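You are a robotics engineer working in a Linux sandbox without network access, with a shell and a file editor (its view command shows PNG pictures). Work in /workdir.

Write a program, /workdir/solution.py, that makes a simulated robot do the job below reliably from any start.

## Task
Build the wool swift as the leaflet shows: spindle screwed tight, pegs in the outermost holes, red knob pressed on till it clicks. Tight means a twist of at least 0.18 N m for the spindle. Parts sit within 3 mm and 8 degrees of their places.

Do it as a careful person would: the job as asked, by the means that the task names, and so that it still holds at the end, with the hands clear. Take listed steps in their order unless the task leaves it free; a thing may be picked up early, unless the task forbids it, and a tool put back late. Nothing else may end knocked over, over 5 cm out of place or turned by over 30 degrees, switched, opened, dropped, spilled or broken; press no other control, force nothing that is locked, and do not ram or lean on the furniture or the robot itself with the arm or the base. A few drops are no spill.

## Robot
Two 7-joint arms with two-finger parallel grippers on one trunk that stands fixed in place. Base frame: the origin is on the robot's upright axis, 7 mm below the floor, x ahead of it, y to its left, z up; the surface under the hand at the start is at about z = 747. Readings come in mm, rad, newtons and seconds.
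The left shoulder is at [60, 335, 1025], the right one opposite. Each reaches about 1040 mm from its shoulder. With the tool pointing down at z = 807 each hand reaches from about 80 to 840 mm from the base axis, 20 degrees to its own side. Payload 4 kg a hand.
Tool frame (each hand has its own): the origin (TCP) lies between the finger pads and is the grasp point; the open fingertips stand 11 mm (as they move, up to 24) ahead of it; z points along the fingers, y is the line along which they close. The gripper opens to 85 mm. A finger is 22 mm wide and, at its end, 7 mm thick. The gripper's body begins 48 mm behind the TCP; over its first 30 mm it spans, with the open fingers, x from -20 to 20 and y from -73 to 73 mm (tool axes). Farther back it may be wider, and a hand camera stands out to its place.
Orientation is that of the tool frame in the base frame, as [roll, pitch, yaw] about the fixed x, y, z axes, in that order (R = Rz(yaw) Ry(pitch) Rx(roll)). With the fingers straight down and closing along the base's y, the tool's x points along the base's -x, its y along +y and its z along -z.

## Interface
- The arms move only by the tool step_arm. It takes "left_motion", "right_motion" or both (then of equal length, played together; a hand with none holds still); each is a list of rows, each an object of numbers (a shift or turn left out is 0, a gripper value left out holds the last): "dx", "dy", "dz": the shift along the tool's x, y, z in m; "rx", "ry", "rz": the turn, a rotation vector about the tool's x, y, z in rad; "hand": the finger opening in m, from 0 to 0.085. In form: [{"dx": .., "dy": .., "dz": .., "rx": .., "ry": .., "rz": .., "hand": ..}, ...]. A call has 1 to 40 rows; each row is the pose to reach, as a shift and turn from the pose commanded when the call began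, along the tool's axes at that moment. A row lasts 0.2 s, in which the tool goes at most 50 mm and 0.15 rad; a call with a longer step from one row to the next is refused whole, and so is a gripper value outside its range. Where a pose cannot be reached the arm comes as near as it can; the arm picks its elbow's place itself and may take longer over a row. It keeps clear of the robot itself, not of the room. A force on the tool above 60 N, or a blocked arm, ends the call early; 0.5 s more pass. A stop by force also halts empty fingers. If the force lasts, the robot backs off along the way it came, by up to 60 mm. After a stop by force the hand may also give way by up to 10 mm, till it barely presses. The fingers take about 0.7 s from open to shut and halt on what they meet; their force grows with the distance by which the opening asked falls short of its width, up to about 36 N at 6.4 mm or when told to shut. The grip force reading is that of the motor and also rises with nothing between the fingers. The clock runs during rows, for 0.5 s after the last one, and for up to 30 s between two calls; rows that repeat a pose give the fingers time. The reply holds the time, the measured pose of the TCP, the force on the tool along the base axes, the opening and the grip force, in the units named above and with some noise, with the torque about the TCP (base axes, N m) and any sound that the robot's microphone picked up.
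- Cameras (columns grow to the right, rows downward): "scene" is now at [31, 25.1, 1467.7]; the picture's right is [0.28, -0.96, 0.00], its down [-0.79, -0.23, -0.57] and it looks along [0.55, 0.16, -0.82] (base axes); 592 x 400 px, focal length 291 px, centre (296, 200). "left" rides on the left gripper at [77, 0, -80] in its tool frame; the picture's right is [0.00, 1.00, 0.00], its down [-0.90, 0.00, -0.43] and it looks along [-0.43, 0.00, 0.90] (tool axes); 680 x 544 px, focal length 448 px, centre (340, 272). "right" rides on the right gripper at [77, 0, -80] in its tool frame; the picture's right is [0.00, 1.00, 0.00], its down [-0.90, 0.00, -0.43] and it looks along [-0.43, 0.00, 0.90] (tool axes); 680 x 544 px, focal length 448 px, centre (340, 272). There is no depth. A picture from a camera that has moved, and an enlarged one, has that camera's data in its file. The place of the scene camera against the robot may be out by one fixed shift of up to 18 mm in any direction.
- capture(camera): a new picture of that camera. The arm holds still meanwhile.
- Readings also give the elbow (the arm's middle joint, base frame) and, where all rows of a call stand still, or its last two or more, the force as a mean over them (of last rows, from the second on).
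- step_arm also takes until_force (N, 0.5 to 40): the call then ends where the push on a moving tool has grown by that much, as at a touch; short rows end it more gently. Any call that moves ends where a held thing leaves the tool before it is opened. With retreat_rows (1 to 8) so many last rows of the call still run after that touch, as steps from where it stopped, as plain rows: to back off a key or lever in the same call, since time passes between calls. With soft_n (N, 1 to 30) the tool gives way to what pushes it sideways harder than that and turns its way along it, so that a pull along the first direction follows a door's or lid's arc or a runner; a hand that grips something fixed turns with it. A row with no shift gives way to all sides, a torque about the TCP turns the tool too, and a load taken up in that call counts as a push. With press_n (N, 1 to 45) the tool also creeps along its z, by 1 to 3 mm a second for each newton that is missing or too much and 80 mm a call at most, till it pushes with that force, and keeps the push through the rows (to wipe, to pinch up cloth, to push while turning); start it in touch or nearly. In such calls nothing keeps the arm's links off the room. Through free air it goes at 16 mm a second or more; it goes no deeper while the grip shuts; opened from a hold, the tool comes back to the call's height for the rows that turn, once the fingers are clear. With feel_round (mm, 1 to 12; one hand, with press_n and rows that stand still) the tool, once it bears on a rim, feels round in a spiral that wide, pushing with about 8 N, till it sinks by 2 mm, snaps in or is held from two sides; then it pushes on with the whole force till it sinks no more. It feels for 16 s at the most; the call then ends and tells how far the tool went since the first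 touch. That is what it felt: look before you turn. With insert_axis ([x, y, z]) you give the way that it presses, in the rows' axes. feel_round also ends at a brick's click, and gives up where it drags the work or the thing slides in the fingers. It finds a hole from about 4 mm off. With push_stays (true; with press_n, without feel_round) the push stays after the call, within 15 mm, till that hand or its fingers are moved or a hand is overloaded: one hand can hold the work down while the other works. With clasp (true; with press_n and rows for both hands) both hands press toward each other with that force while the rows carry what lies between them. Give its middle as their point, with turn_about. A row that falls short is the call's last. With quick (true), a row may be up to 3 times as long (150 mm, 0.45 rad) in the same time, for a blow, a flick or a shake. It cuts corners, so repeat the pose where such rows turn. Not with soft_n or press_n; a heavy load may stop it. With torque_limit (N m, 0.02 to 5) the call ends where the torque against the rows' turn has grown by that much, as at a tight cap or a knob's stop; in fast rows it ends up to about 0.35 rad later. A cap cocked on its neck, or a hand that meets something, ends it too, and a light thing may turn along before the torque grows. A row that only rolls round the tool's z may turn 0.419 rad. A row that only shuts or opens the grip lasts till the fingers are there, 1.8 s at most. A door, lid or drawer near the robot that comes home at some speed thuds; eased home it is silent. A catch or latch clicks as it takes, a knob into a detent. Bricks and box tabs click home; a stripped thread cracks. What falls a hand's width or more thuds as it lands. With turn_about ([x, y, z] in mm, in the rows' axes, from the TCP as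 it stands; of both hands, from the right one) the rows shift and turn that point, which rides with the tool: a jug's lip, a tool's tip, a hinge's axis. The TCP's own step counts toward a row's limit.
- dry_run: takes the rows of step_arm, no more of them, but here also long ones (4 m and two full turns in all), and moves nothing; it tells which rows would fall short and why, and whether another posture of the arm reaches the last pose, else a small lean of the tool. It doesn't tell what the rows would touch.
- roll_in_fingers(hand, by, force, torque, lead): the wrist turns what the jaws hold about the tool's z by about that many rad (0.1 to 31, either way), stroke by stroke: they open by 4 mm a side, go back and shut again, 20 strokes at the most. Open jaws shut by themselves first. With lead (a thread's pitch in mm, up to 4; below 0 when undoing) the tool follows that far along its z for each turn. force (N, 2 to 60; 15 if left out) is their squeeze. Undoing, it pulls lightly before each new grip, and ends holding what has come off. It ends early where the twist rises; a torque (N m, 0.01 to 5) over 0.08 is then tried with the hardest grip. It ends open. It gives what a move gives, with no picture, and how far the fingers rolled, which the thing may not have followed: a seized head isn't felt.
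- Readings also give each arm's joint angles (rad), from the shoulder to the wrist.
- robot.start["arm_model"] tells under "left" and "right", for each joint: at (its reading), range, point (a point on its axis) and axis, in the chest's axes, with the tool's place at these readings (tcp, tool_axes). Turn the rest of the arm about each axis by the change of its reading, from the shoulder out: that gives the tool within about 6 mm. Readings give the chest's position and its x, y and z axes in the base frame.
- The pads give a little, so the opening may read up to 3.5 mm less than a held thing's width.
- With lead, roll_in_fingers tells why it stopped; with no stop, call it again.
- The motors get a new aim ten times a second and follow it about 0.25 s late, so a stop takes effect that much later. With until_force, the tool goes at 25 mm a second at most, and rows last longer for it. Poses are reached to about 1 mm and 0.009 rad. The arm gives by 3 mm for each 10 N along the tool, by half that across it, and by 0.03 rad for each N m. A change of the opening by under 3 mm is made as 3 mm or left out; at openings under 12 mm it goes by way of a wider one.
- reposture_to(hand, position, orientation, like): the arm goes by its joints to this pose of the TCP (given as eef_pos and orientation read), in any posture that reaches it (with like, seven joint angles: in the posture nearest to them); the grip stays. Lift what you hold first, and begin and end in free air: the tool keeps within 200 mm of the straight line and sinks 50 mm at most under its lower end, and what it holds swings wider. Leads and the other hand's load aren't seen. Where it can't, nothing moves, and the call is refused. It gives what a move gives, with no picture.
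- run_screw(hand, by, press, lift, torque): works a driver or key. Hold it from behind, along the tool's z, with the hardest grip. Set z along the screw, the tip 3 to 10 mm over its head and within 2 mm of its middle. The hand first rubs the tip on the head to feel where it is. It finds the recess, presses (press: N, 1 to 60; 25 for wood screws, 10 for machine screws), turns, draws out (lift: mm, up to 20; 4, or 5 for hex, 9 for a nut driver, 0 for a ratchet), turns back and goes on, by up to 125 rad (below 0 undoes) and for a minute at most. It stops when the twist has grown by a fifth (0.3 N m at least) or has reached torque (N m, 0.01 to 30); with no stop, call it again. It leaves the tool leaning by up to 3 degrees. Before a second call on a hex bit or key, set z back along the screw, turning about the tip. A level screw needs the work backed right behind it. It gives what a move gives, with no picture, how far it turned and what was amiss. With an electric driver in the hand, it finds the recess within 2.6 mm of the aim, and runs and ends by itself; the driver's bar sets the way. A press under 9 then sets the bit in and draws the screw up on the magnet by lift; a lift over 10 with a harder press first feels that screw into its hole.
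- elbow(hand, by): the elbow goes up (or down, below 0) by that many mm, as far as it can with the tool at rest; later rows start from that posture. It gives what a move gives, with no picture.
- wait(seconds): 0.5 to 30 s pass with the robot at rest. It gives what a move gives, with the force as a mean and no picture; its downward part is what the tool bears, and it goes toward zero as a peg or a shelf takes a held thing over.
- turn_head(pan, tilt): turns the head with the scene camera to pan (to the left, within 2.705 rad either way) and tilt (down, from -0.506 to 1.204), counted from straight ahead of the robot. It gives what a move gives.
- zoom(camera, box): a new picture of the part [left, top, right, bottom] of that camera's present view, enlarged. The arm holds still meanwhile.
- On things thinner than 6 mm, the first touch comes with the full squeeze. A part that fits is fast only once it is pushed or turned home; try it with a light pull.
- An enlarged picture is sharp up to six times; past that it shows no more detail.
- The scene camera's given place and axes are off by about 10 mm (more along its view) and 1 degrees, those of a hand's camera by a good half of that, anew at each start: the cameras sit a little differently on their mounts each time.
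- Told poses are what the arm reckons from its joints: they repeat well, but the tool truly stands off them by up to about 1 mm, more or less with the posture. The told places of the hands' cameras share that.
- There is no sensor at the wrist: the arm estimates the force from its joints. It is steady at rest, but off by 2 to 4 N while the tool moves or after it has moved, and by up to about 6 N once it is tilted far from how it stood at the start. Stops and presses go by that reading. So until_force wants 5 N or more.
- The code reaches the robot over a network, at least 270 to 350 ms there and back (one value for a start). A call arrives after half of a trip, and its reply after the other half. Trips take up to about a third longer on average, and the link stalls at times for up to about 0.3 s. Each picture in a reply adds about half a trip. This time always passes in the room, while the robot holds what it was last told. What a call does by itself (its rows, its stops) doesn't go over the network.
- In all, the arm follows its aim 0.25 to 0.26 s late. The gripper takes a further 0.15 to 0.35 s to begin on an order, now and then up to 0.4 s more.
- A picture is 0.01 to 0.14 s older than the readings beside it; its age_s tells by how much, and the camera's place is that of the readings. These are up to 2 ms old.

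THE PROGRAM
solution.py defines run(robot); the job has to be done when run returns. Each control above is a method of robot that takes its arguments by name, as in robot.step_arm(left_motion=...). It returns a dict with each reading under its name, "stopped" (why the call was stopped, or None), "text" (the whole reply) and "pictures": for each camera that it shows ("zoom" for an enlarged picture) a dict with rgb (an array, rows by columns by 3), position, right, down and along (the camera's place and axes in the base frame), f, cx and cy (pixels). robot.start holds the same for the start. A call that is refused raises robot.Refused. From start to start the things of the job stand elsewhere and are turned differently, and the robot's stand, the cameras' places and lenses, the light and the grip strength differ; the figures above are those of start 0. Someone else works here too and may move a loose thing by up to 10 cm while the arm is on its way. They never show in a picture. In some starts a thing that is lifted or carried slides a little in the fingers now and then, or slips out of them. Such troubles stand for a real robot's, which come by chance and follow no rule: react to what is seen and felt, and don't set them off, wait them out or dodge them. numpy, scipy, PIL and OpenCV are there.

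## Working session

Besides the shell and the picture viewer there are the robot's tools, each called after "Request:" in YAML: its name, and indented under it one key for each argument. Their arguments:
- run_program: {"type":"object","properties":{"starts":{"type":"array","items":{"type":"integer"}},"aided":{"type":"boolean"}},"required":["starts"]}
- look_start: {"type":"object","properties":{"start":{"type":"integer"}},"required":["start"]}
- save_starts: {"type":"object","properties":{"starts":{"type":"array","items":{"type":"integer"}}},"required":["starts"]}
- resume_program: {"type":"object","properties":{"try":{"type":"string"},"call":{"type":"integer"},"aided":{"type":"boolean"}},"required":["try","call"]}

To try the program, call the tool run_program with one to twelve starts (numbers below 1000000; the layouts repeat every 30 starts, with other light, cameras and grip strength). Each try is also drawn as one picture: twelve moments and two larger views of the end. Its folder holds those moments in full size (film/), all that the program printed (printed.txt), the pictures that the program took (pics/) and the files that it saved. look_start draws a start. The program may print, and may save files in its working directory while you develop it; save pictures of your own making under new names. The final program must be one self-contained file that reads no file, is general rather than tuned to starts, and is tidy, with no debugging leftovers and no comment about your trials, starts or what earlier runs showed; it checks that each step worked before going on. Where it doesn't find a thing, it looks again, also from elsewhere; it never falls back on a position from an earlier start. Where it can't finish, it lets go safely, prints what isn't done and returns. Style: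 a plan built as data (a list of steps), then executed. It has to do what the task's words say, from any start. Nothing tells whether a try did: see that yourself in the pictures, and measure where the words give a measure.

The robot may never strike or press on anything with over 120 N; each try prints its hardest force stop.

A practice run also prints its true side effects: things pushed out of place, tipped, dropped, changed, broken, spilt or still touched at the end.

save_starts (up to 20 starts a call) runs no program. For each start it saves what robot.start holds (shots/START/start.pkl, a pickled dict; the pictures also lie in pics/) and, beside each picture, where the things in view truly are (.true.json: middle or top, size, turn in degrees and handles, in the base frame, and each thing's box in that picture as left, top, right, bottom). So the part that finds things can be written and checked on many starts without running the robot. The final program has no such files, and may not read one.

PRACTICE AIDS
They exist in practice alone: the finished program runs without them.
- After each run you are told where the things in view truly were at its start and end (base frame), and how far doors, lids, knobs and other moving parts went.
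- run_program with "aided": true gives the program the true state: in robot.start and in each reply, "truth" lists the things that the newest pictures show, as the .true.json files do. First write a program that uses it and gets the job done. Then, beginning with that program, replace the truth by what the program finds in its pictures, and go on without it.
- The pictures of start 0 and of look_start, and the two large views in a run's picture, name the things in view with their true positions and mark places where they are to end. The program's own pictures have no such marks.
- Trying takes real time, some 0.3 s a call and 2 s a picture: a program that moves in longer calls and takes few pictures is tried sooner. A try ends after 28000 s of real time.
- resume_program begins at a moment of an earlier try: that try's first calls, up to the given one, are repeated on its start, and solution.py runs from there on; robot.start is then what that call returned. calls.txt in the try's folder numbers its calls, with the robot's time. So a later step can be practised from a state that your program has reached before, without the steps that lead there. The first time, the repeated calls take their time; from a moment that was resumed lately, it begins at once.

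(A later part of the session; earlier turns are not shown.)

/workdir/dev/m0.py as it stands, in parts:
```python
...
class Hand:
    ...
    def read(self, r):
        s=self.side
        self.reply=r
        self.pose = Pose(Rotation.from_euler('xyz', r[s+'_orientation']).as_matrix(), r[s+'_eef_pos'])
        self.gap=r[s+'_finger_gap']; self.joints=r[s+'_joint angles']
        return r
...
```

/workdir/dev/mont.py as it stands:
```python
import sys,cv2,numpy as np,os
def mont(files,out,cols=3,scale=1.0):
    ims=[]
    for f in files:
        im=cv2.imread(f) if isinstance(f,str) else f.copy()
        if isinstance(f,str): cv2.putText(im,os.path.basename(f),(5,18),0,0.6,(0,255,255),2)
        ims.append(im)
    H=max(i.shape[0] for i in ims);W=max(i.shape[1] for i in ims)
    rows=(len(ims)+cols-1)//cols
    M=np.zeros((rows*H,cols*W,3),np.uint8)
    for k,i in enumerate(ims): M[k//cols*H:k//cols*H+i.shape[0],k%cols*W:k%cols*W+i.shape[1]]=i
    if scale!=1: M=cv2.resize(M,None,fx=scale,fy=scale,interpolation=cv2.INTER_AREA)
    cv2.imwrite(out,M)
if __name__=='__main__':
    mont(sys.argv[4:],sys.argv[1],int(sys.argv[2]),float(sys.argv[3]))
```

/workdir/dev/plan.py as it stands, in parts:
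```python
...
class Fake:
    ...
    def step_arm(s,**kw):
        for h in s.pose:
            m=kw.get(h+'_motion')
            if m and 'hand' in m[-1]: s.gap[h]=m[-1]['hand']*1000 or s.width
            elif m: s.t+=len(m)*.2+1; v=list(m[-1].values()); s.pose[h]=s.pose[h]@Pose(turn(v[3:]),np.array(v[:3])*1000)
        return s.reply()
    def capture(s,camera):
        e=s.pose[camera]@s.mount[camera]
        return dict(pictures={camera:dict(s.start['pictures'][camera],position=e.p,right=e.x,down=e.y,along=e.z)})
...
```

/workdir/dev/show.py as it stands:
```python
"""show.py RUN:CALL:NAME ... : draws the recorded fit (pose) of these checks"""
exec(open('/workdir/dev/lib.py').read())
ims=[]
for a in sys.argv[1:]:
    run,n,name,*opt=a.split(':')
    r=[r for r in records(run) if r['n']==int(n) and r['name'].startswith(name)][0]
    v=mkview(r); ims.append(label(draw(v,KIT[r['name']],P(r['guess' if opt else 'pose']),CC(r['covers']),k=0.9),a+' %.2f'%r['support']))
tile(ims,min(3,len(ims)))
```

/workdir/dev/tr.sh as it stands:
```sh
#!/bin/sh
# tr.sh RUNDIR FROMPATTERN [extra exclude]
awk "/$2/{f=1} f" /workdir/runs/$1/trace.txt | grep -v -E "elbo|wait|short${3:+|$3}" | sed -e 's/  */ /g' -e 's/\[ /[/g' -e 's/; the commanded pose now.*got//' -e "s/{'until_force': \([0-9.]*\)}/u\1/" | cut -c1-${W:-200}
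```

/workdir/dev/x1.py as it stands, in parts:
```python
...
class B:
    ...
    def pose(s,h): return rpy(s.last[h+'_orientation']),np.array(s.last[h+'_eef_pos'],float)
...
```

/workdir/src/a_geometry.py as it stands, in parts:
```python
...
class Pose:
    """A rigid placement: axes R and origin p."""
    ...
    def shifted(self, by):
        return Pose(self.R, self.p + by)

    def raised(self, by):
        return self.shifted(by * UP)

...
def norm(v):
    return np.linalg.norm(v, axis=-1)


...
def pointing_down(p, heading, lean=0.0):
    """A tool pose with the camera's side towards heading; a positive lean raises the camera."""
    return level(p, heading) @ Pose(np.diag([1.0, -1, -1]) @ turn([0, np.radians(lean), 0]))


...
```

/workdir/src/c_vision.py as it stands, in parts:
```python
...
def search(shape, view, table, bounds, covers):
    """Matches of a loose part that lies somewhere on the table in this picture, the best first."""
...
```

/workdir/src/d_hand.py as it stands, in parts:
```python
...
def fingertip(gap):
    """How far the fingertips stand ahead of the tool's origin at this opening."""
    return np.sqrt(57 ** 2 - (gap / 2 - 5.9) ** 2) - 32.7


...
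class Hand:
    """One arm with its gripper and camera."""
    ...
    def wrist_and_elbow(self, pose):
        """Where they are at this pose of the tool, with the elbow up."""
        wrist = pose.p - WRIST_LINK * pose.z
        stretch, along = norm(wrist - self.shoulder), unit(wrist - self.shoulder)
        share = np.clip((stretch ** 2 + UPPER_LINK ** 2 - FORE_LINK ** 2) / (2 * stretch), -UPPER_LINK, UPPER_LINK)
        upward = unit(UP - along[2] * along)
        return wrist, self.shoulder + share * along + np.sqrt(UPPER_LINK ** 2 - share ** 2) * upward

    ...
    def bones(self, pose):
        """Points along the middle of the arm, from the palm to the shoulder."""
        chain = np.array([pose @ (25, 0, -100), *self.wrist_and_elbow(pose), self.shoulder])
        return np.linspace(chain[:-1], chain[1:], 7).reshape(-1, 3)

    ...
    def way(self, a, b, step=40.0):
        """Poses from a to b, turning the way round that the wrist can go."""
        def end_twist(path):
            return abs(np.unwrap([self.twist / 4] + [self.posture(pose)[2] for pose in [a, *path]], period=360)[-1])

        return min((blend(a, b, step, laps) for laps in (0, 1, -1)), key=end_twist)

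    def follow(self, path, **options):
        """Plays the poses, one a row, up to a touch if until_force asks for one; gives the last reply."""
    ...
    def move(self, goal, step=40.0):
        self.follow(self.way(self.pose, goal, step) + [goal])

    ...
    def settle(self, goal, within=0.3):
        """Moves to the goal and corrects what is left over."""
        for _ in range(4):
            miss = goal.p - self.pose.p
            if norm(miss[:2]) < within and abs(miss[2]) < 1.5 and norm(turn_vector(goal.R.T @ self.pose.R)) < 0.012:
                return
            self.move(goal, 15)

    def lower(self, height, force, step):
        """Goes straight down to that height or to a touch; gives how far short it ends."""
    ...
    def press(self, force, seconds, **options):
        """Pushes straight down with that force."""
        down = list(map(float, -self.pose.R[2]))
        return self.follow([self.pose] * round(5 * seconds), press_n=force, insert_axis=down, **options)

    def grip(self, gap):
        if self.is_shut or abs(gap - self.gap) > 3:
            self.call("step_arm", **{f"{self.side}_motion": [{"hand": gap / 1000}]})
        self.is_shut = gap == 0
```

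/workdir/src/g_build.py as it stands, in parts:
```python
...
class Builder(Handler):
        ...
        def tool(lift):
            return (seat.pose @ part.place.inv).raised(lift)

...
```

View /workdir/tmp/m.png

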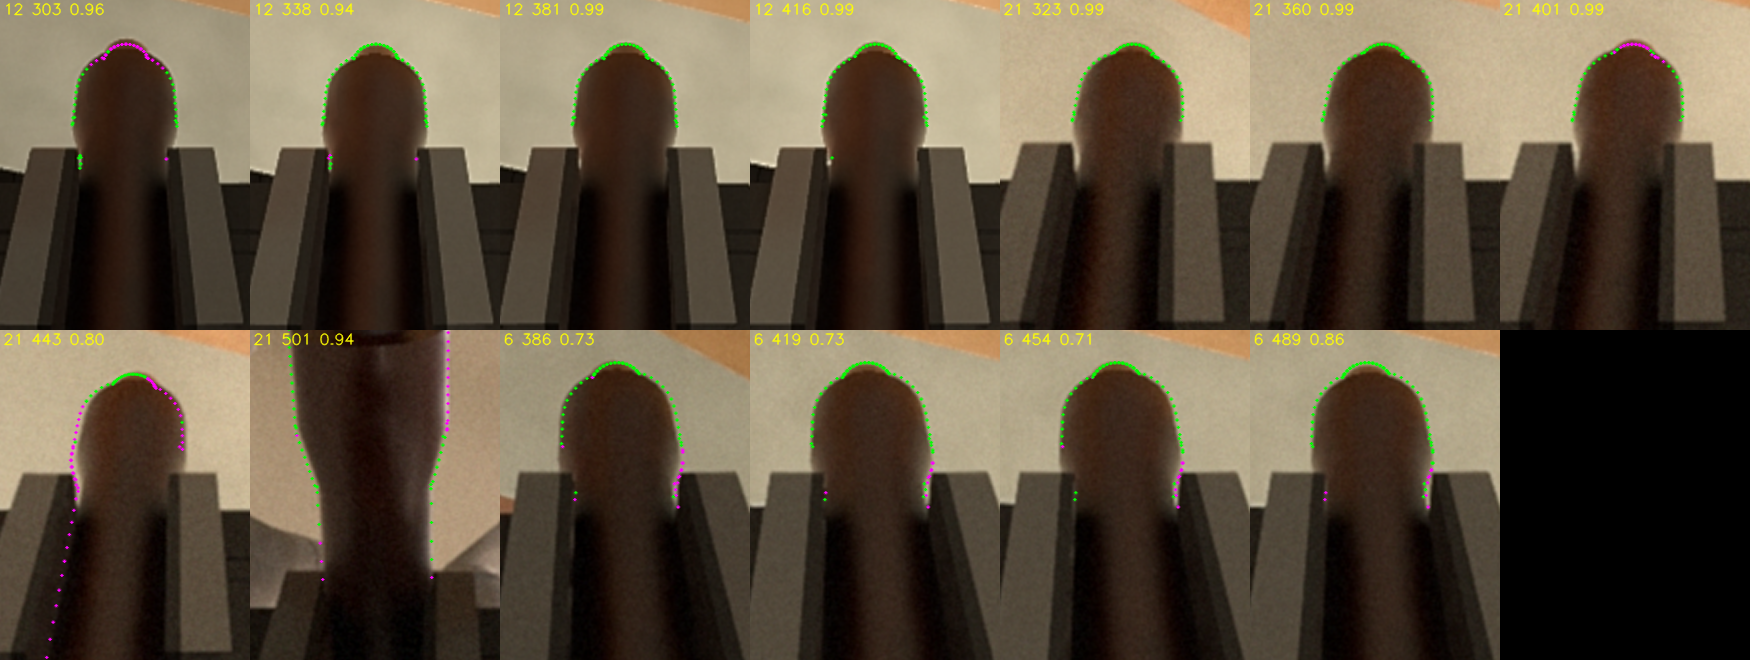

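```bash
cd /workdir && python - <<'E'
import glob,re,collections
D=collections.defaultdict(list)
for f in sorted(glob.glob('runs/02*/trace.txt')):
    n=None
    for l in open(f):
        m=re.search(r' insert (.*)',l)
        if m: n=m.group(1).rstrip(' 1234')
        m=re.search(r'inserted .*\[\s*(\S+)\s+(\S+?)\s*\]$',l)
        if m: D[n].append(float(m.group(2)))
for k,v in D.items(): print(k,sorted(v))
E
grep -h -B3 -A3 "feel_round" runs/02[3-7]*/trace.txt | grep -v "short\|elbo" | cut -c1-220 | head -40
```

```text
foot [-1.2, -0.6, -0.5, -0.4, -0.1, -0.1, -0.1, 0.1, 0.1, 0.2, 0.2, 0.3, 0.3, 0.7, 0.8, 1.6, 8.3]
spindle [-0.8, -0.8, -0.7, -0.1, -0.0, 0.3, 0.5, 0.5, 0.5, 0.5, 1.4, 1.6]
washer [0.1, 0.3, 0.3, 0.6, 0.7, 1.5, 3.0]
lower arm [-0.4, -0.4, -0.2, -0.0, 0.3, 0.6, 1.0]
upper arm [-0.5, -0.4, 0.0, 0.1, 0.6, 0.7, 1.5]
knob [-0.3, -0.0, 0.7, 0.9, 1.9, 2.1, 3.0]
peg [-11.7, -9.0, -8.8, -8.4, -8.3, -8.2, -8.1, -8.0, -7.8, -7.8, -7.6, -7.5, -7.4, -7.3, -7.3, -6.9, -6.5, -6.2, -6.2, -6.1, -5.4, -1.7, -1.7]
234 495   see foot  FAIL 0.76 [438.2  90.8 737.2] h-136.4 t0.0 d [-0.5  0.6  0.4] [ 0.   0.  -0.2] ERR [-2.8  1.8 -1.8]
236 500     step r [444.7, 84.3, 804.0] F [1.9, 2.6, 2.5] g 37.6 {'until_force': 6} ["stopped in row 4 (right hand): touch; the commanded pose now lies on the row's line, as far along as the tool got"]
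237 508     step r [447.5, 78.9, 795.5] F [2.6, 2.0, 2.0] g 37.6 {'press_n': 8, 'feel_round': 4} ['the right tool went since the first touch: [2.6, -5.4, -8.6]', 'stopped in row 5 (right hand): it sank and bears again, o
238 509     step r [447.6, 78.9, 795.5] F [2.4, 2.0, 2.4] g 37.6 {'until_force': 6} ["stopped in row 4 (right hand): touch; the commanded pose now lies on the row's line, as far along as the tool got"]
238 509 TROUBLE the spindle did not go down
--
129 281     step l [441.3, -74.8, 812.2] F [-0.6, -2.1, -0.8] g 37.9 {'until_force': 6} ["stopped in row 7 (left hand): touch; the commanded pose now lies on the row's line, as far along as the tool got"]
130 282     step l [441.3, -74.8, 812.2] F [-0.7, -2.3, -0.9] g 37.9 {'until_force': 6} ["stopped in row 3 (left hand): touch; the commanded pose now lies on the row's line, as far along as the tool got"]
131 287     step l [443.9, -75.5, 803.9] F [-0.6, -1.6, -0.9] g 37.9 {'press_n': 8, 'feel_round': 4} ['the left tool went since the first touch: [2.4, -0.7, -8.4]', 'stopped in row 5 (left hand): it sank and bears again,
132 289     step l [443.9, -75.6, 803.9] F [-0.5, -1.7, -1.1] g 37.9 {'until_force': 6} ["stopped in row 3 (left hand): touch; the commanded pose now lies on the row's line, as far along as the tool got"]
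132 289  inserted [443.9 -75.6 803.9] h179.9 t47.3 [ 2.7 -0.8]
--
221 496     step l [427.6, 54.0, 816.1] F [-2.2, -1.2, -0.4] g 38.0 {'until_force': 6} ["stopped in row 6 (left hand): touch; the commanded pose now lies on the row's line, as far along as the tool got"]
222 498     step l [427.6, 54.2, 816.1] F [-2.6, -1.0, 0.1] g 38.0 {'until_force': 6} ["stopped in row 4 (left hand): touch; the commanded pose now lies on the row's line, as far along as the tool got"]
223 504     step l [429.8, 57.5, 807.2] F [-2.5, -0.8, 0.8] g 38.0 {'press_n': 8, 'feel_round': 4} ['the left tool went since the first touch: [2.3, 3.1, -8.7]', 'stopped in row 5 (left hand): it sank and bears again, or
224 506     step l [429.8, 57.5, 807.2] F [-2.3, -1.1, 1.1] g 38.0 {'until_force': 6} ["stopped in row 3 (left hand): touch; the commanded pose now lies on the row's line, as far along as the tool got"]
224 506  inserted [429.8  57.5 807.2] h74.2 t45.2 [3.9 0.5]
```

```bash
cd /workdir && grep -H "heard" runs/0*/trace.txt | grep -v "'press_n': 35" | sed -e 's/  */ /g' | cut -c6-200 | tail -30; W=200 dev/tr.sh 027_start21 "^514 " | head -14
```

```text
023_start13/trace.txt:130 271 step l [407.7, 73.3, 817.1] F [-1.9, 2.3, -0.8] g 30.1 ['heard: thud']
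027_start21/trace.txt:509 1261 step r [377.1, -231.7, 867.5] F [-0.9, -1.6, 11.6] g 13.4 {'press_n': 14} ['heard: pop']
514 1272 see lower arm ok 0.58 [483.8 -34.4 812.1] h-120.6 t0.2 d [-0.9 0.6 0. ] [0. -0. 0.1] ERR [-3.2 -6.3 -0.9]
514 1272 see peg 4 FAIL 0.00 [376.9 -215.1 822.3] h179.3 t0.0 d [-0. 0. 7.5] [-0. -0. 0.] 
514 1272 TROUBLE the peg 4 is not seen in its place
521 1287 see peg 4 FAIL 0.00 [376.9 -215.1 814.8] h179.3 t0.0 d [0. 0. 0.] [-0. -0. 0.] 
523 1290 examine peg 4 [376.9 -215.1 766.2] True [409.5 -285.5 754.9] h150.8 t89.9 ERR [0.9 -0.6 0.9] yaw 151 tilt 90
526 1295 see base ok 0.97 [487.5 -27.1 746.2] h13.5 t0.0 d [0.5 0.2 -0. ] [0. 0. -0.] ERR [0.5 0.9 1.2]
526 1295 examine base [487. -27.3 766.2] True [487.5 -27.1 746.2] h13.5 t0.0 ERR [0.5 0.9 1.2] yaw -167 tilt 0
528 1299 see block ok 1.00 [384.4 -413.6 746.2] h-61.3 t0.0 d [-0.1 0.1 0. ] [0. 0. -0.] ERR [1.4 0.4 -1.8]
528 1299 examine block [384.5 -413.7 766.2] True [384.4 -413.6 746.2] h-61.3 t0.0 ERR [1.4 0.4 -1.8] yaw -61 tilt 0
531 1307 see block ok 1.00 [384.3 -413.6 746.2] h-61.3 t0.0 d [-0.1 -0.1 -0. ] [0. 0. -0.] ERR [1.3 0.4 -1.8]
537 1320 see lower arm ok 1.00 [486. -29.9 812.2] h-122.0 t0.1 d [1.8 4.3 0.1] [0.3 -0.2 -1.4] ERR [-1. -1.9 0.2]
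540 1329 step l [557.9, 84.3, 833.4] F [-0.6, -0.5, 0.6] g 52.5 u8 
541 1331 step l [558.0, 84.3, 833.7] F [-0.3, -0.9, 0.8] g 30.1 
542 1332 pick peg 4
```

```bash
cd /workdir && python dev/show.py 027_start21:501:lower 027_start21:514:lower 027_start21:454:lower
```

```text
(no output)
```

View /workdir/tmp/m.png

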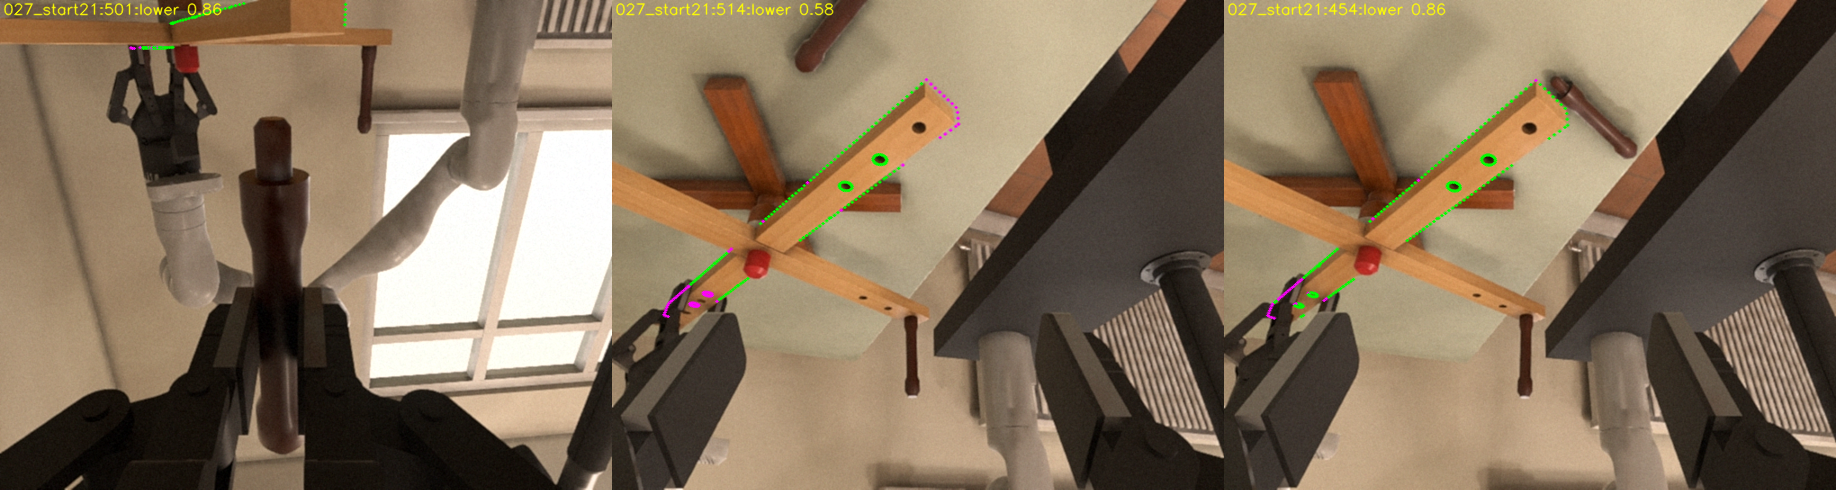

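```bash
cd /workdir && grep -h -B1 "'press_n': 14" runs/02*/trace.txt | head -0; grep -H "'until_force': 12" runs/02*/trace.txt | sed -e 's/  */ /g' -e 's/trace.txt:[0-9]* [0-9]* step r \[[^]]*\]//' | cut -c6-75 | paste - - ; cat > solution.py <<'E'
def run(robot):
    robot.wait(seconds=0.5)
E
```

```text
020_start23/ F [-0.9, -0.3, -0.2] g 15.7 {'until_force': 12} ["stopped	020_start23/ F [-0.4, -0.1, 1.9] g 15.7 {'until_force': 12} 
020_start23/ F [-3.5, -0.5, 3.3] g 13.6 {'until_force': 12} 	021_start2/ F [-3.1, -2.0, 5.5] g 15.1 {'until_force': 12} 
021_start5/ F [-1.7, -4.1, 5.7] g 13.7 {'until_force': 12} 	021_start5/ F [-2.0, -1.2, 5.2] g 14.8 {'until_force': 12} 
021_start5/ F [-2.1, -2.7, 4.8] g 15.1 {'until_force': 12} 	021_start5/ F [-1.5, -1.4, 4.0] g 13.9 {'until_force': 12} 
026_start2/ F [-0.5, -1.6, 4.0] g 15.1 {'until_force': 12} 	026_start2/ F [-1.2, -0.1, 4.1] g 13.5 {'until_force': 12} 
026_start2/ F [-0.3, -0.2, 2.7] g 13.5 {'until_force': 12} 	027_start12/ F [0.0, -0.2, 4.5] g 15.3 {'until_force': 12} 
027_start12/ F [-0.5, 0.9, 3.9] g 15.3 {'until_force': 12} 	027_start12/ F [0.0, 0.4, 5.9] g 13.6 {'until_force': 12} 
027_start12/ F [-1.0, 0.4, 3.9] g 14.3 {'until_force': 12} 	027_start21/ F [-0.6, -4.2, 6.6] g 13.4 {'until_force': 12} 
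027_start21/ F [0.7, -1.1, 5.6] g 13.4 {'until_force': 12} 	027_start21/ F [-0.2, -0.4, 6.7] g 13.4 {'until_force': 12} 
027_start21/ F [-0.2, -3.1, 8.3] g 14.7 {'until_force': 12} 	027_start21/ F [1.2, 0.7, -1.3] g 13.4 {'until_force': 12} ["stopped i
027_start21/ F [-0.1, 0.0, 6.1] g 13.4 {'until_force': 12} 	027_start6/ F [0.1, -1.9, 5.7] g 15.6 {'until_force': 12} 
027_start6/ F [-0.4, -0.2, 5.9] g 15.6 {'until_force': 12} 	027_start6/ F [-1.0, -1.1, 6.6] g 15.6 {'until_force': 12} 
027_start6/ F [-0.5, -2.3, 7.7] g 15.6 {'until_force': 12} 	
```

Request:
resume_program:
  try: "027_start21"
  call: 514

```text
start 21: the program ran to its end; ended at 1274 s after 1 calls; force stops 0; side effects: swift arm1 is still touched; picture: runs/028_start21/film.png
truly, at the start (base frame, mm): swift base middle [438.0, -80.0, 754.0], turned -123.0 degrees; cross foot middle [436.0, 100.0, 754.0], turned -10.0 degrees; thick washer middle [402.0, -437.0, 770.0], turned -151.0 degrees; swift arm middle [590.0, 167.0, 753.0], turned -11.0 degrees; swift arm middle [616.0, 264.0, 753.0], turned 2.0 degrees; skein peg middle [301.0, -418.0, 807.0], turned -151.0 degrees; skein peg middle [344.0, -394.0, 807.0], turned -151.0 degrees; skein peg middle [388.0, -370.0, 807.0], turned -151.0 degrees; skein peg middle [432.0, -346.0, 807.0], turned -151.0 degrees; spindle middle [377.0, -249.0, 764.0], turned 97.0 degrees; red knob middle [461.0, -405.0, 776.0], turned -61.0 degrees; drilled block middle [383.0, -413.0, 758.0], turned -61.0 degrees
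truly, at the end (base frame, mm): swift base middle [487.0, -28.0, 754.0], turned -167.0 degrees; cross foot middle [487.0, -28.0, 754.0], turned -75.0 degrees; thick washer middle [487.0, -27.0, 808.0], turned -58.0 degrees; swift arm middle [487.0, -28.0, 821.0], turned 58.0 degrees; swift arm middle [487.0, -27.0, 821.0], turned -32.0 degrees; skein peg middle [663.0, -141.0, 872.0], turned -92.0 degrees; skein peg middle [596.0, 147.0, 882.0], turned -17.0 degrees; skein peg middle [308.0, 82.0, 870.0], turned 74.0 degrees; skein peg middle [436.0, -236.0, 754.0], turned 151.0 degrees; spindle middle [487.0, -28.0, 795.0], turned 12.0 degrees; red knob middle [487.0, -28.0, 841.0], turned 80.0 degrees; drilled block middle [383.0, -414.0, 758.0], turned -61.0 degrees; leaflet middle [833.0, -246.0, 878.0], turned -96.0 degrees
```

```bash
cd /workdir && cat > solution.py <<'E'
import numpy as np
def show(robot, tag):
    T = robot.capture(camera='scene')['truth'] + robot.capture(camera='right')['truth'] + robot.capture(camera='left')['truth']
    print(tag, sorted({(t['name'][-4:], *np.round(t['centre']).astype(int).tolist(), t['tilt']) for t in T if t['name'][-3:] in ('peg', 'arm', 'nob', 'ase')}))
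def run(robot):
    show(robot, 'a')
    from scipy.spatial.transform import Rotation
    R = Rotation.from_euler('xyz', robot.start['right_orientation']).as_matrix()
    d = -R[2] * 0.003
    for k in range(3):
        r = robot.step_arm(right_motion=[dict(dx=d[0], dy=d[1], dz=d[2])] * 3)
        print(r['right_eef_pos'], r['right_ft_force'], r['left_eef_pos'], r['left_ft_force'], r.get('heard'))
        show(robot, k)
E
```

```text
(no output)
```

Request:
resume_program:
  try: "027_start21"
  call: 508
  aided: true

```text
start 21: the program ran to its end; ended at 1270 s after 15 calls; force stops 0; side effects: swift arm1 is still touched; swift peg4 is still touched; picture: runs/029_start21/film.png
truly, at the start (base frame, mm): swift base middle [438.0, -80.0, 754.0], turned -123.0 degrees; cross foot middle [436.0, 100.0, 754.0], turned -10.0 degrees; thick washer middle [402.0, -437.0, 770.0], turned -151.0 degrees; swift arm middle [590.0, 167.0, 753.0], turned -11.0 degrees; swift arm middle [616.0, 264.0, 753.0], turned 2.0 degrees; skein peg middle [301.0, -418.0, 807.0], turned -151.0 degrees; skein peg middle [344.0, -394.0, 807.0], turned -151.0 degrees; skein peg middle [388.0, -370.0, 807.0], turned -151.0 degrees; skein peg middle [432.0, -346.0, 807.0], turned -151.0 degrees; spindle middle [377.0, -249.0, 764.0], turned 97.0 degrees; red knob middle [461.0, -405.0, 776.0], turned -61.0 degrees; drilled block middle [383.0, -413.0, 758.0], turned -61.0 degrees
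truly, at the end (base frame, mm): swift base middle [487.0, -28.0, 754.0], turned -167.0 degrees; cross foot middle [487.0, -28.0, 754.0], turned -75.0 degrees; thick washer middle [487.0, -27.0, 808.0], turned -58.0 degrees; swift arm middle [487.0, -28.0, 822.0], turned 58.0 degrees; swift arm middle [487.0, -28.0, 822.0], turned -33.0 degrees; skein peg middle [661.0, -144.0, 873.0], turned -92.0 degrees; skein peg middle [596.0, 144.0, 893.0], turned -17.0 degrees; skein peg middle [308.0, 81.0, 870.0], turned 73.0 degrees; skein peg middle [378.0, -214.0, 864.0], turned 120.0 degrees; spindle middle [487.0, -28.0, 795.0], turned 12.0 degrees; red knob middle [487.0, -28.0, 841.0], turned 80.0 degrees; drilled block middle [383.0, -414.0, 758.0], turned -61.0 degrees; leaflet middle [833.0, -246.0, 878.0], turned -96.0 degrees
a [(' arm', 487, -28, 821, 4), (' arm', 487, -27, 821, 176), (' peg', 307, 80, 870, 4), (' peg', 307, 81, 870, 4), (' peg', 377, -214, 870, 1), (' peg', 596, 146, 886, 5), (' peg', 663, -141, 872, 4), ('base', 487, -28, 754, 0), ('knob', 487, -28, 840, 4)]
[377.4, -232.0, 871.8] [-1.3, -1.3, 6.9] [558.3, 85.3, 844.1] [-2.2, -1.5, 7.6] pop
0 [(' arm', 487, -28, 821, 5), (' arm', 487, -27, 821, 175), (' peg', 308, 82, 870, 5), (' peg', 377, -214, 868, 0), (' peg', 378, -214, 868, 0), (' peg', 596, 146, 889, 5), (' peg', 662, -143, 872, 5), ('base', 487, -28, 754, 0), ('knob', 487, -28, 840, 5)]
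[377.0, -231.8, 869.9] [0.4, 0.0, 9.0] [558.7, 84.9, 845.4] [-2.0, -1.6, 9.8] None
1 [(' arm', 487, -28, 822, 5), (' arm', 487, -27, 822, 175), (' peg', 308, 82, 870, 5), (' peg', 377, -214, 866, 1), (' peg', 596, 145, 890, 6), (' peg', 596, 145, 891, 6), (' peg', 661, -144, 873, 5), ('base', 487, -28, 754, 0), ('knob', 487, -28, 841, 5)]
[377.5, -231.8, 867.5] [-0.2, 0.1, 12.1] [559.0, 84.9, 847.2] [-2.8, -0.9, 12.8] None
2 [(' arm', 487, -28, 822, 6), (' arm', 487, -28, 822, 174), (' arm', 487, -27, 822, 174), (' peg', 308, 81, 870, 6), (' peg', 377, -214, 864, 1), (' peg', 378, -214, 864, 1), (' peg', 596, 144, 893, 6), (' peg', 661, -144, 873, 6), ('base', 487, -28, 754, 0), ('knob', 487, -28, 840, 6), ('knob', 487, -28, 841, 5), ('knob', 487, -28, 841, 6)]
```

```bash
cd /workdir && cat src/[a-d]*.py > solution.py && cat >> solution.py <<'E'
def show(robot, tag):
    T = robot.capture(camera='scene')['truth'] + robot.capture(camera='left')['truth']
    print(tag, sorted({(t['name'][-4:], *np.round(t['centre']).astype(int).tolist(), t['tilt']) for t in T if t['name'][-3:] in ('peg', 'nob')}))
def run(robot):
    L = Hand(robot, 'left'); R = Hand(robot, 'right'); L.partner, R.partner = R, L
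    show(robot, 'held')
    L.is_shut = True; L.grip(50); L.move(L.pose.raised(170)); 
    show(robot, 'free')
    R.move(R.pose.shifted(np.array([0, -150, 100])))
    L.grip(0); tool = pointing_down((487, -28, 852 + fingertip(0)), L.pose.heading)
    L.move(tool.raised(130)); L.move(tool.raised(10)); L.lower(tool.p[2] - 1, 6, 1.5)
    for f in (5, 10, 15, 20, 27, 35): r = L.press(f, 2); print(f, r['left_eef_pos'], r.get('heard'))
    L.move(tool.raised(130)); show(robot, 'end')
E
```

```text
(no output)
```

Request:
resume_program:
  try: "027_start21"
  call: 514
  aided: true

```text
start 21: the program ran to its end; ended at 1313 s after 24 calls; force stops 0; side effects: none; picture: runs/030_start21/film.png
truly, at the start (base frame, mm): swift base middle [438.0, -80.0, 754.0], turned -123.0 degrees; cross foot middle [436.0, 100.0, 754.0], turned -10.0 degrees; thick washer middle [402.0, -437.0, 770.0], turned -151.0 degrees; swift arm middle [590.0, 167.0, 753.0], turned -11.0 degrees; swift arm middle [616.0, 264.0, 753.0], turned 2.0 degrees; skein peg middle [301.0, -418.0, 807.0], turned -151.0 degrees; skein peg middle [344.0, -394.0, 807.0], turned -151.0 degrees; skein peg middle [388.0, -370.0, 807.0], turned -151.0 degrees; skein peg middle [432.0, -346.0, 807.0], turned -151.0 degrees; spindle middle [377.0, -249.0, 764.0], turned 97.0 degrees; red knob middle [461.0, -405.0, 776.0], turned -61.0 degrees; drilled block middle [383.0, -413.0, 758.0], turned -61.0 degrees
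truly, at the end (base frame, mm): swift base middle [487.0, -28.0, 754.0], turned -167.0 degrees; cross foot middle [487.0, -28.0, 754.0], turned -75.0 degrees; thick washer middle [487.0, -27.0, 807.0], turned -58.0 degrees; swift arm middle [487.0, -28.0, 820.0], turned 58.0 degrees; swift arm middle [487.0, -28.0, 820.0], turned -32.0 degrees; skein peg middle [665.0, -139.0, 870.0], turned -92.0 degrees; skein peg middle [598.0, 150.0, 870.0], turned -16.0 degrees; skein peg middle [309.0, 84.0, 870.0], turned 74.0 degrees; skein peg middle [436.0, -236.0, 754.0], turned 151.0 degrees; spindle middle [487.0, -28.0, 795.0], turned 12.0 degrees; red knob middle [487.0, -28.0, 840.0], turned 80.0 degrees; drilled block middle [383.0, -414.0, 758.0], turned -61.0 degrees; leaflet middle [833.0, -246.0, 878.0], turned -96.0 degrees
held [(' peg', 308, 82, 870, 3), (' peg', 436, -236, 754, 90), (' peg', 596, 147, 882, 4), (' peg', 663, -141, 872, 3), ('knob', 487, -28, 841, 0)]
free [(' peg', 309, 84, 870, 1), (' peg', 436, -236, 754, 90), (' peg', 598, 150, 870, 0), (' peg', 664, -139, 870, 0), ('knob', 487, -28, 841, 0)]
5 [487.0, -28.2, 876.4] None
10 [487.1, -28.6, 876.3] None
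15 [487.4, -28.8, 876.2] None
20 [487.2, -28.8, 876.0] None
27 [487.6, -28.4, 875.0] snap
35 [487.6, -28.4, 874.9] None
end [(' peg', 309, 84, 870, 1), (' peg', 436, -236, 754, 90), (' peg', 598, 150, 870, 0), (' peg', 665, -139, 870, 0), ('knob', 487, -28, 840, 0)]
```

```bash
cd /workdir && cat src/[a-d]*.py > solution.py && cat >> solution.py <<'E'
def run(robot):
    L = Hand(robot, 'left'); R = Hand(robot, 'right'); L.partner, R.partner = R, L
    p0 = R.pose
    for z in (4, 7, 9, 11, 13, 16, 20, 26, 22, 19, 16, 13, 11, 9, 7, 5):
        r = R.follow([p0.raised(z)] * 4)
        print(z, r['right_eef_pos'][2], r['right_ft_force'][2], r['left_eef_pos'][2], r['left_ft_force'][2], r.get('heard') or '', end=' | ')
    for off in (4, 7):
        R.move(p0.raised(30), 8); q = p0.shifted(np.array([off * .7, off * .7, 0])); R.settle(q.raised(27))
        R.lower(q.p[2] + 4, 8, 1.5); print('\nmiss', off, R.pose.p - p0.p)
        r = R.press(10, 1, feel_round=6); print(R.pose.p - p0.p, r['stopped'], r.get('heard'), r['time'])
E
```

```text
(no output)
```

Request:
resume_program:
  try: "027_start21"
  call: 406

```text
start 21: the program ran to its end; ended at 1108 s after 37 calls; force stops 0; side effects: swift arm2 is still touched; swift peg3 is still touched; picture: runs/031_start21/film.png
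truly, at the start (base frame, mm): swift base middle [438.0, -80.0, 754.0], turned -123.0 degrees; cross foot middle [436.0, 100.0, 754.0], turned -10.0 degrees; thick washer middle [402.0, -437.0, 770.0], turned -151.0 degrees; swift arm middle [590.0, 167.0, 753.0], turned -11.0 degrees; swift arm middle [616.0, 264.0, 753.0], turned 2.0 degrees; skein peg middle [301.0, -418.0, 807.0], turned -151.0 degrees; skein peg middle [344.0, -394.0, 807.0], turned -151.0 degrees; skein peg middle [388.0, -370.0, 807.0], turned -151.0 degrees; skein peg middle [432.0, -346.0, 807.0], turned -151.0 degrees; spindle middle [377.0, -249.0, 764.0], turned 97.0 degrees; red knob middle [461.0, -405.0, 776.0], turned -61.0 degrees; drilled block middle [383.0, -413.0, 758.0], turned -61.0 degrees
truly, at the end (base frame, mm): swift base middle [491.0, -23.0, 754.0], turned -166.0 degrees; cross foot middle [491.0, -23.0, 754.0], turned -75.0 degrees; swift arm middle [491.0, -22.0, 820.0], turned 149.0 degrees; swift arm middle [491.0, -23.0, 822.0], turned 59.0 degrees; skein peg middle [596.0, 151.0, 897.0], turned -1.0 degrees; skein peg middle [311.0, 86.0, 869.0], turned 75.0 degrees; skein peg middle [382.0, -205.0, 848.0], turned 164.0 degrees; skein peg middle [433.0, -347.0, 807.0], turned -152.0 degrees; red knob middle [490.0, -23.0, 842.0], turned 77.0 degrees; drilled block middle [384.0, -414.0, 758.0], turned -61.0 degrees; leaflet middle [833.0, -246.0, 878.0], turned -96.0 degrees
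4 876.3 7.5 840.2 12.0  | 7 879.6 2.3 837.1 7.8  | 9 882.0 0.7 835.2 4.6  | 11 883.9 -1.7 833.9 1.7  | 13 887.4 -4.7 833.3 -0.4  | 16 889.9 -4.5 833.4 -0.4  | 20 894.6 -3.7 833.3 -0.5  | 26 900.9 -1.5 833.8 0.0  | 22 896.1 -0.3 833.7 -0.1  | 19 893.4 1.7 834.2 1.1  | 16 890.7 1.1 834.4 1.9  | 13 887.4 3.1 834.9 3.0  | 11 885.2 3.1 834.8 2.9  | 9 883.1 4.2 834.9 2.9  | 7 881.9 3.7 835.4 3.5  | 5 880.1 6.1 836.6 5.5  | 
miss 4 [2.2 3.5 7.3]
[-3.5  3.6 -6.1] stopped in row 5 (right hand): it sank and bears again, or is held from two sides; the commanded pose is now the measured one None 1092.4

miss 7 [5.  5.4 5.1]
[  3.5   2.6 -12.3] stopped in row 5 (right hand): it sank and bears again, or is held from two sides; the commanded pose is now the measured one None 1107.7
```

```bash
cd /workdir && cat src/[a-d]*.py > solution.py && cat >> solution.py <<'E'
np.set_printoptions(precision=1, suppress=True)
def run(robot):
    L = Hand(robot, 'left'); R = Hand(robot, 'right'); L.partner, R.partner = R, L
    p0 = R.pose.raised(8.4)
    def say(tag, r): print(tag, R.pose.p - p0.p, r['right_ft_force'][2], 'L', r['left_eef_pos'][2], r['left_ft_force'][2], r.get('heard') or '', (r['stopped'] or '')[30:45], end=' | ')
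    for off in ((3, 0), (0, -3.5), (-3, 3)):
        R.move(R.pose.raised(p0.p[2] + 24 - R.pose.p[2]), 6); q = p0.shifted(np.array([*off, 0])); R.settle(q.raised(19))
        say(off, R.follow(R.way(R.pose, q.raised(-3), 1.5), until_force=8))
        if R.pose.p[2] > q.p[2] + 3:
            R.move(q.raised(15), 3)
            say('feel', R.press(8, 1, feel_round=6))
        print()
E
```

```text
(no output)
```

Request:
resume_program:
  try: "027_start21"
  call: 406

```text
start 21: the program ran to its end; ended at 1091 s after 22 calls; force stops 0; side effects: swift arm2 is still touched; swift peg3 is still touched; picture: runs/032_start21/film.png
truly, at the start (base frame, mm): swift base middle [438.0, -80.0, 754.0], turned -123.0 degrees; cross foot middle [436.0, 100.0, 754.0], turned -10.0 degrees; thick washer middle [402.0, -437.0, 770.0], turned -151.0 degrees; swift arm middle [590.0, 167.0, 753.0], turned -11.0 degrees; swift arm middle [616.0, 264.0, 753.0], turned 2.0 degrees; skein peg middle [301.0, -418.0, 807.0], turned -151.0 degrees; skein peg middle [344.0, -394.0, 807.0], turned -151.0 degrees; skein peg middle [388.0, -370.0, 807.0], turned -151.0 degrees; skein peg middle [432.0, -346.0, 807.0], turned -151.0 degrees; spindle middle [377.0, -249.0, 764.0], turned 97.0 degrees; red knob middle [461.0, -405.0, 776.0], turned -61.0 degrees; drilled block middle [383.0, -413.0, 758.0], turned -61.0 degrees
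truly, at the end (base frame, mm): swift base middle [488.0, -28.0, 754.0], turned -166.0 degrees; cross foot middle [488.0, -28.0, 754.0], turned -74.0 degrees; swift arm middle [488.0, -28.0, 820.0], turned 148.0 degrees; swift arm middle [488.0, -28.0, 822.0], turned 58.0 degrees; skein peg middle [595.0, 146.0, 891.0], turned -1.0 degrees; skein peg middle [309.0, 81.0, 869.0], turned 74.0 degrees; skein peg middle [377.0, -208.0, 853.0], turned 165.0 degrees; skein peg middle [433.0, -347.0, 807.0], turned -152.0 degrees; red knob middle [487.0, -29.0, 840.0], turned 78.0 degrees; drilled block middle [384.0, -414.0, 758.0], turned -61.0 degrees; leaflet middle [833.0, -246.0, 878.0], turned -96.0 degrees
(3, 0) [ 2.1 -0.4 -2.6] 3.3 L 836.6 3.7   | 
(0, -3.5) [-0.6 -3.5  9.8] -0.2 L 837.8 1.2  : the force on  | feel [0.2 0.8 0.6] -1.4 L 840.1 0.4   it sank and be | 
(-3, 3) [-3.   3.4  4. ] -1.1 L 842.1 1.2 pop : the force on  | feel [ -1.1  -0.1 -15.7] 0.2 L 846.8 0.2   it sank and be |
```

```bash
cd /workdir && cat > tmp/c.py <<'E'
exec(open('/workdir/dev/lib.py').read())
H=[]
for s in (1,-1):
    h=Hand.__new__(Hand); h.sign=s; h.shoulder=np.array([60.,335*s,1025]); H.append(h)
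for f in sorted(glob.glob('runs/027_start[16]*/trouble*.pkl')):
    st=pickle.load(open(f,'rb')); l,r=[Pose(*p[:2]) for p in st['poses']]
    a,b=H[0].bones(l),H[1].bones(r); d=norm(a[:,None]-b); i,j=np.unravel_index(d.argmin(),d.shape)
    print(f[5:],l.p,r.p,'%.0f'%d.min(),a[i],b[j],'wrist/elbow',*H[1].wrist_and_elbow(r))
# how near did the hands come elsewhere without complaint
import re
for f in sorted(glob.glob('runs/02[5-7]*/joints.txt')):
    E=[(int(l.split('|')[2].split()[1])*(1 if l.split()[2]=='l' else -1), l.strip()) for l in open(f)]
    print(f[5:17],min(E)[1])
E
python tmp/c.py
```

```text
027_start13/trouble126.pkl [ 460.8  510.4 1016.4] [330.5  92.1 839.7] 110 [  60.  335. 1025.] [106.12 240.23 993.  ] wrist/elbow [106.12 240.23 993.  ] [  89.47   32.64 1228.01]
027_start6/trouble150.pkl [ 458.8  510.2 1017.2] [307.1 104.8 845. ] 109 [  60.  335. 1025.] [  93.27  230.95 1029.81] wrist/elbow [  93.27  230.95 1029.81] [  80.59   15.26 1257.66]
027_start6/trouble173.pkl [ 459.9  510.2 1017.1] [306.2 105.2 836.3] 110 [  60.  335. 1025.] [  91.52  229.86 1021.13] wrist/elbow [  91.52  229.86 1021.13] [  79.72   18.4  1252.95]
025_start13/ 71 step_arm r 95 42 46 110 26 39 -109 | 430 -50 894 | 41 -44 1333
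025_start2/j 37 step_arm r 82 52 39 70 18 64 -94 | 513 92 950 | 112 -2 1283
025_start8/j 36 step_arm r 84 52 26 61 27 56 -83 | 462 263 967 | 101 -1 1284
026_start2/j 181 step_arm r 92 88 62 49 -4 99 -114 | 395 60 818 | 51 91 1033
027_start12/ 32 step_arm r 93 46 17 74 40 49 -92 | 334 298 946 | 50 -26 1315
027_start13/ 126 step_arm r 94 61 17 79 38 77 -126 | 330 92 840 | 38 39 1225
027_start21/ 182 step_arm l 48 48 15 80 -13 54 -45 | 488 -31 811 | 273 101 1307
027_start6/j 204 step_arm l 81 63 51 77 -13 27 -51 | 603 -150 843 | 130 -42 1208
027_start9/j 65 step_arm r 83 54 56 94 2 36 -79 | 567 -41 886 | 112 12 1265
```

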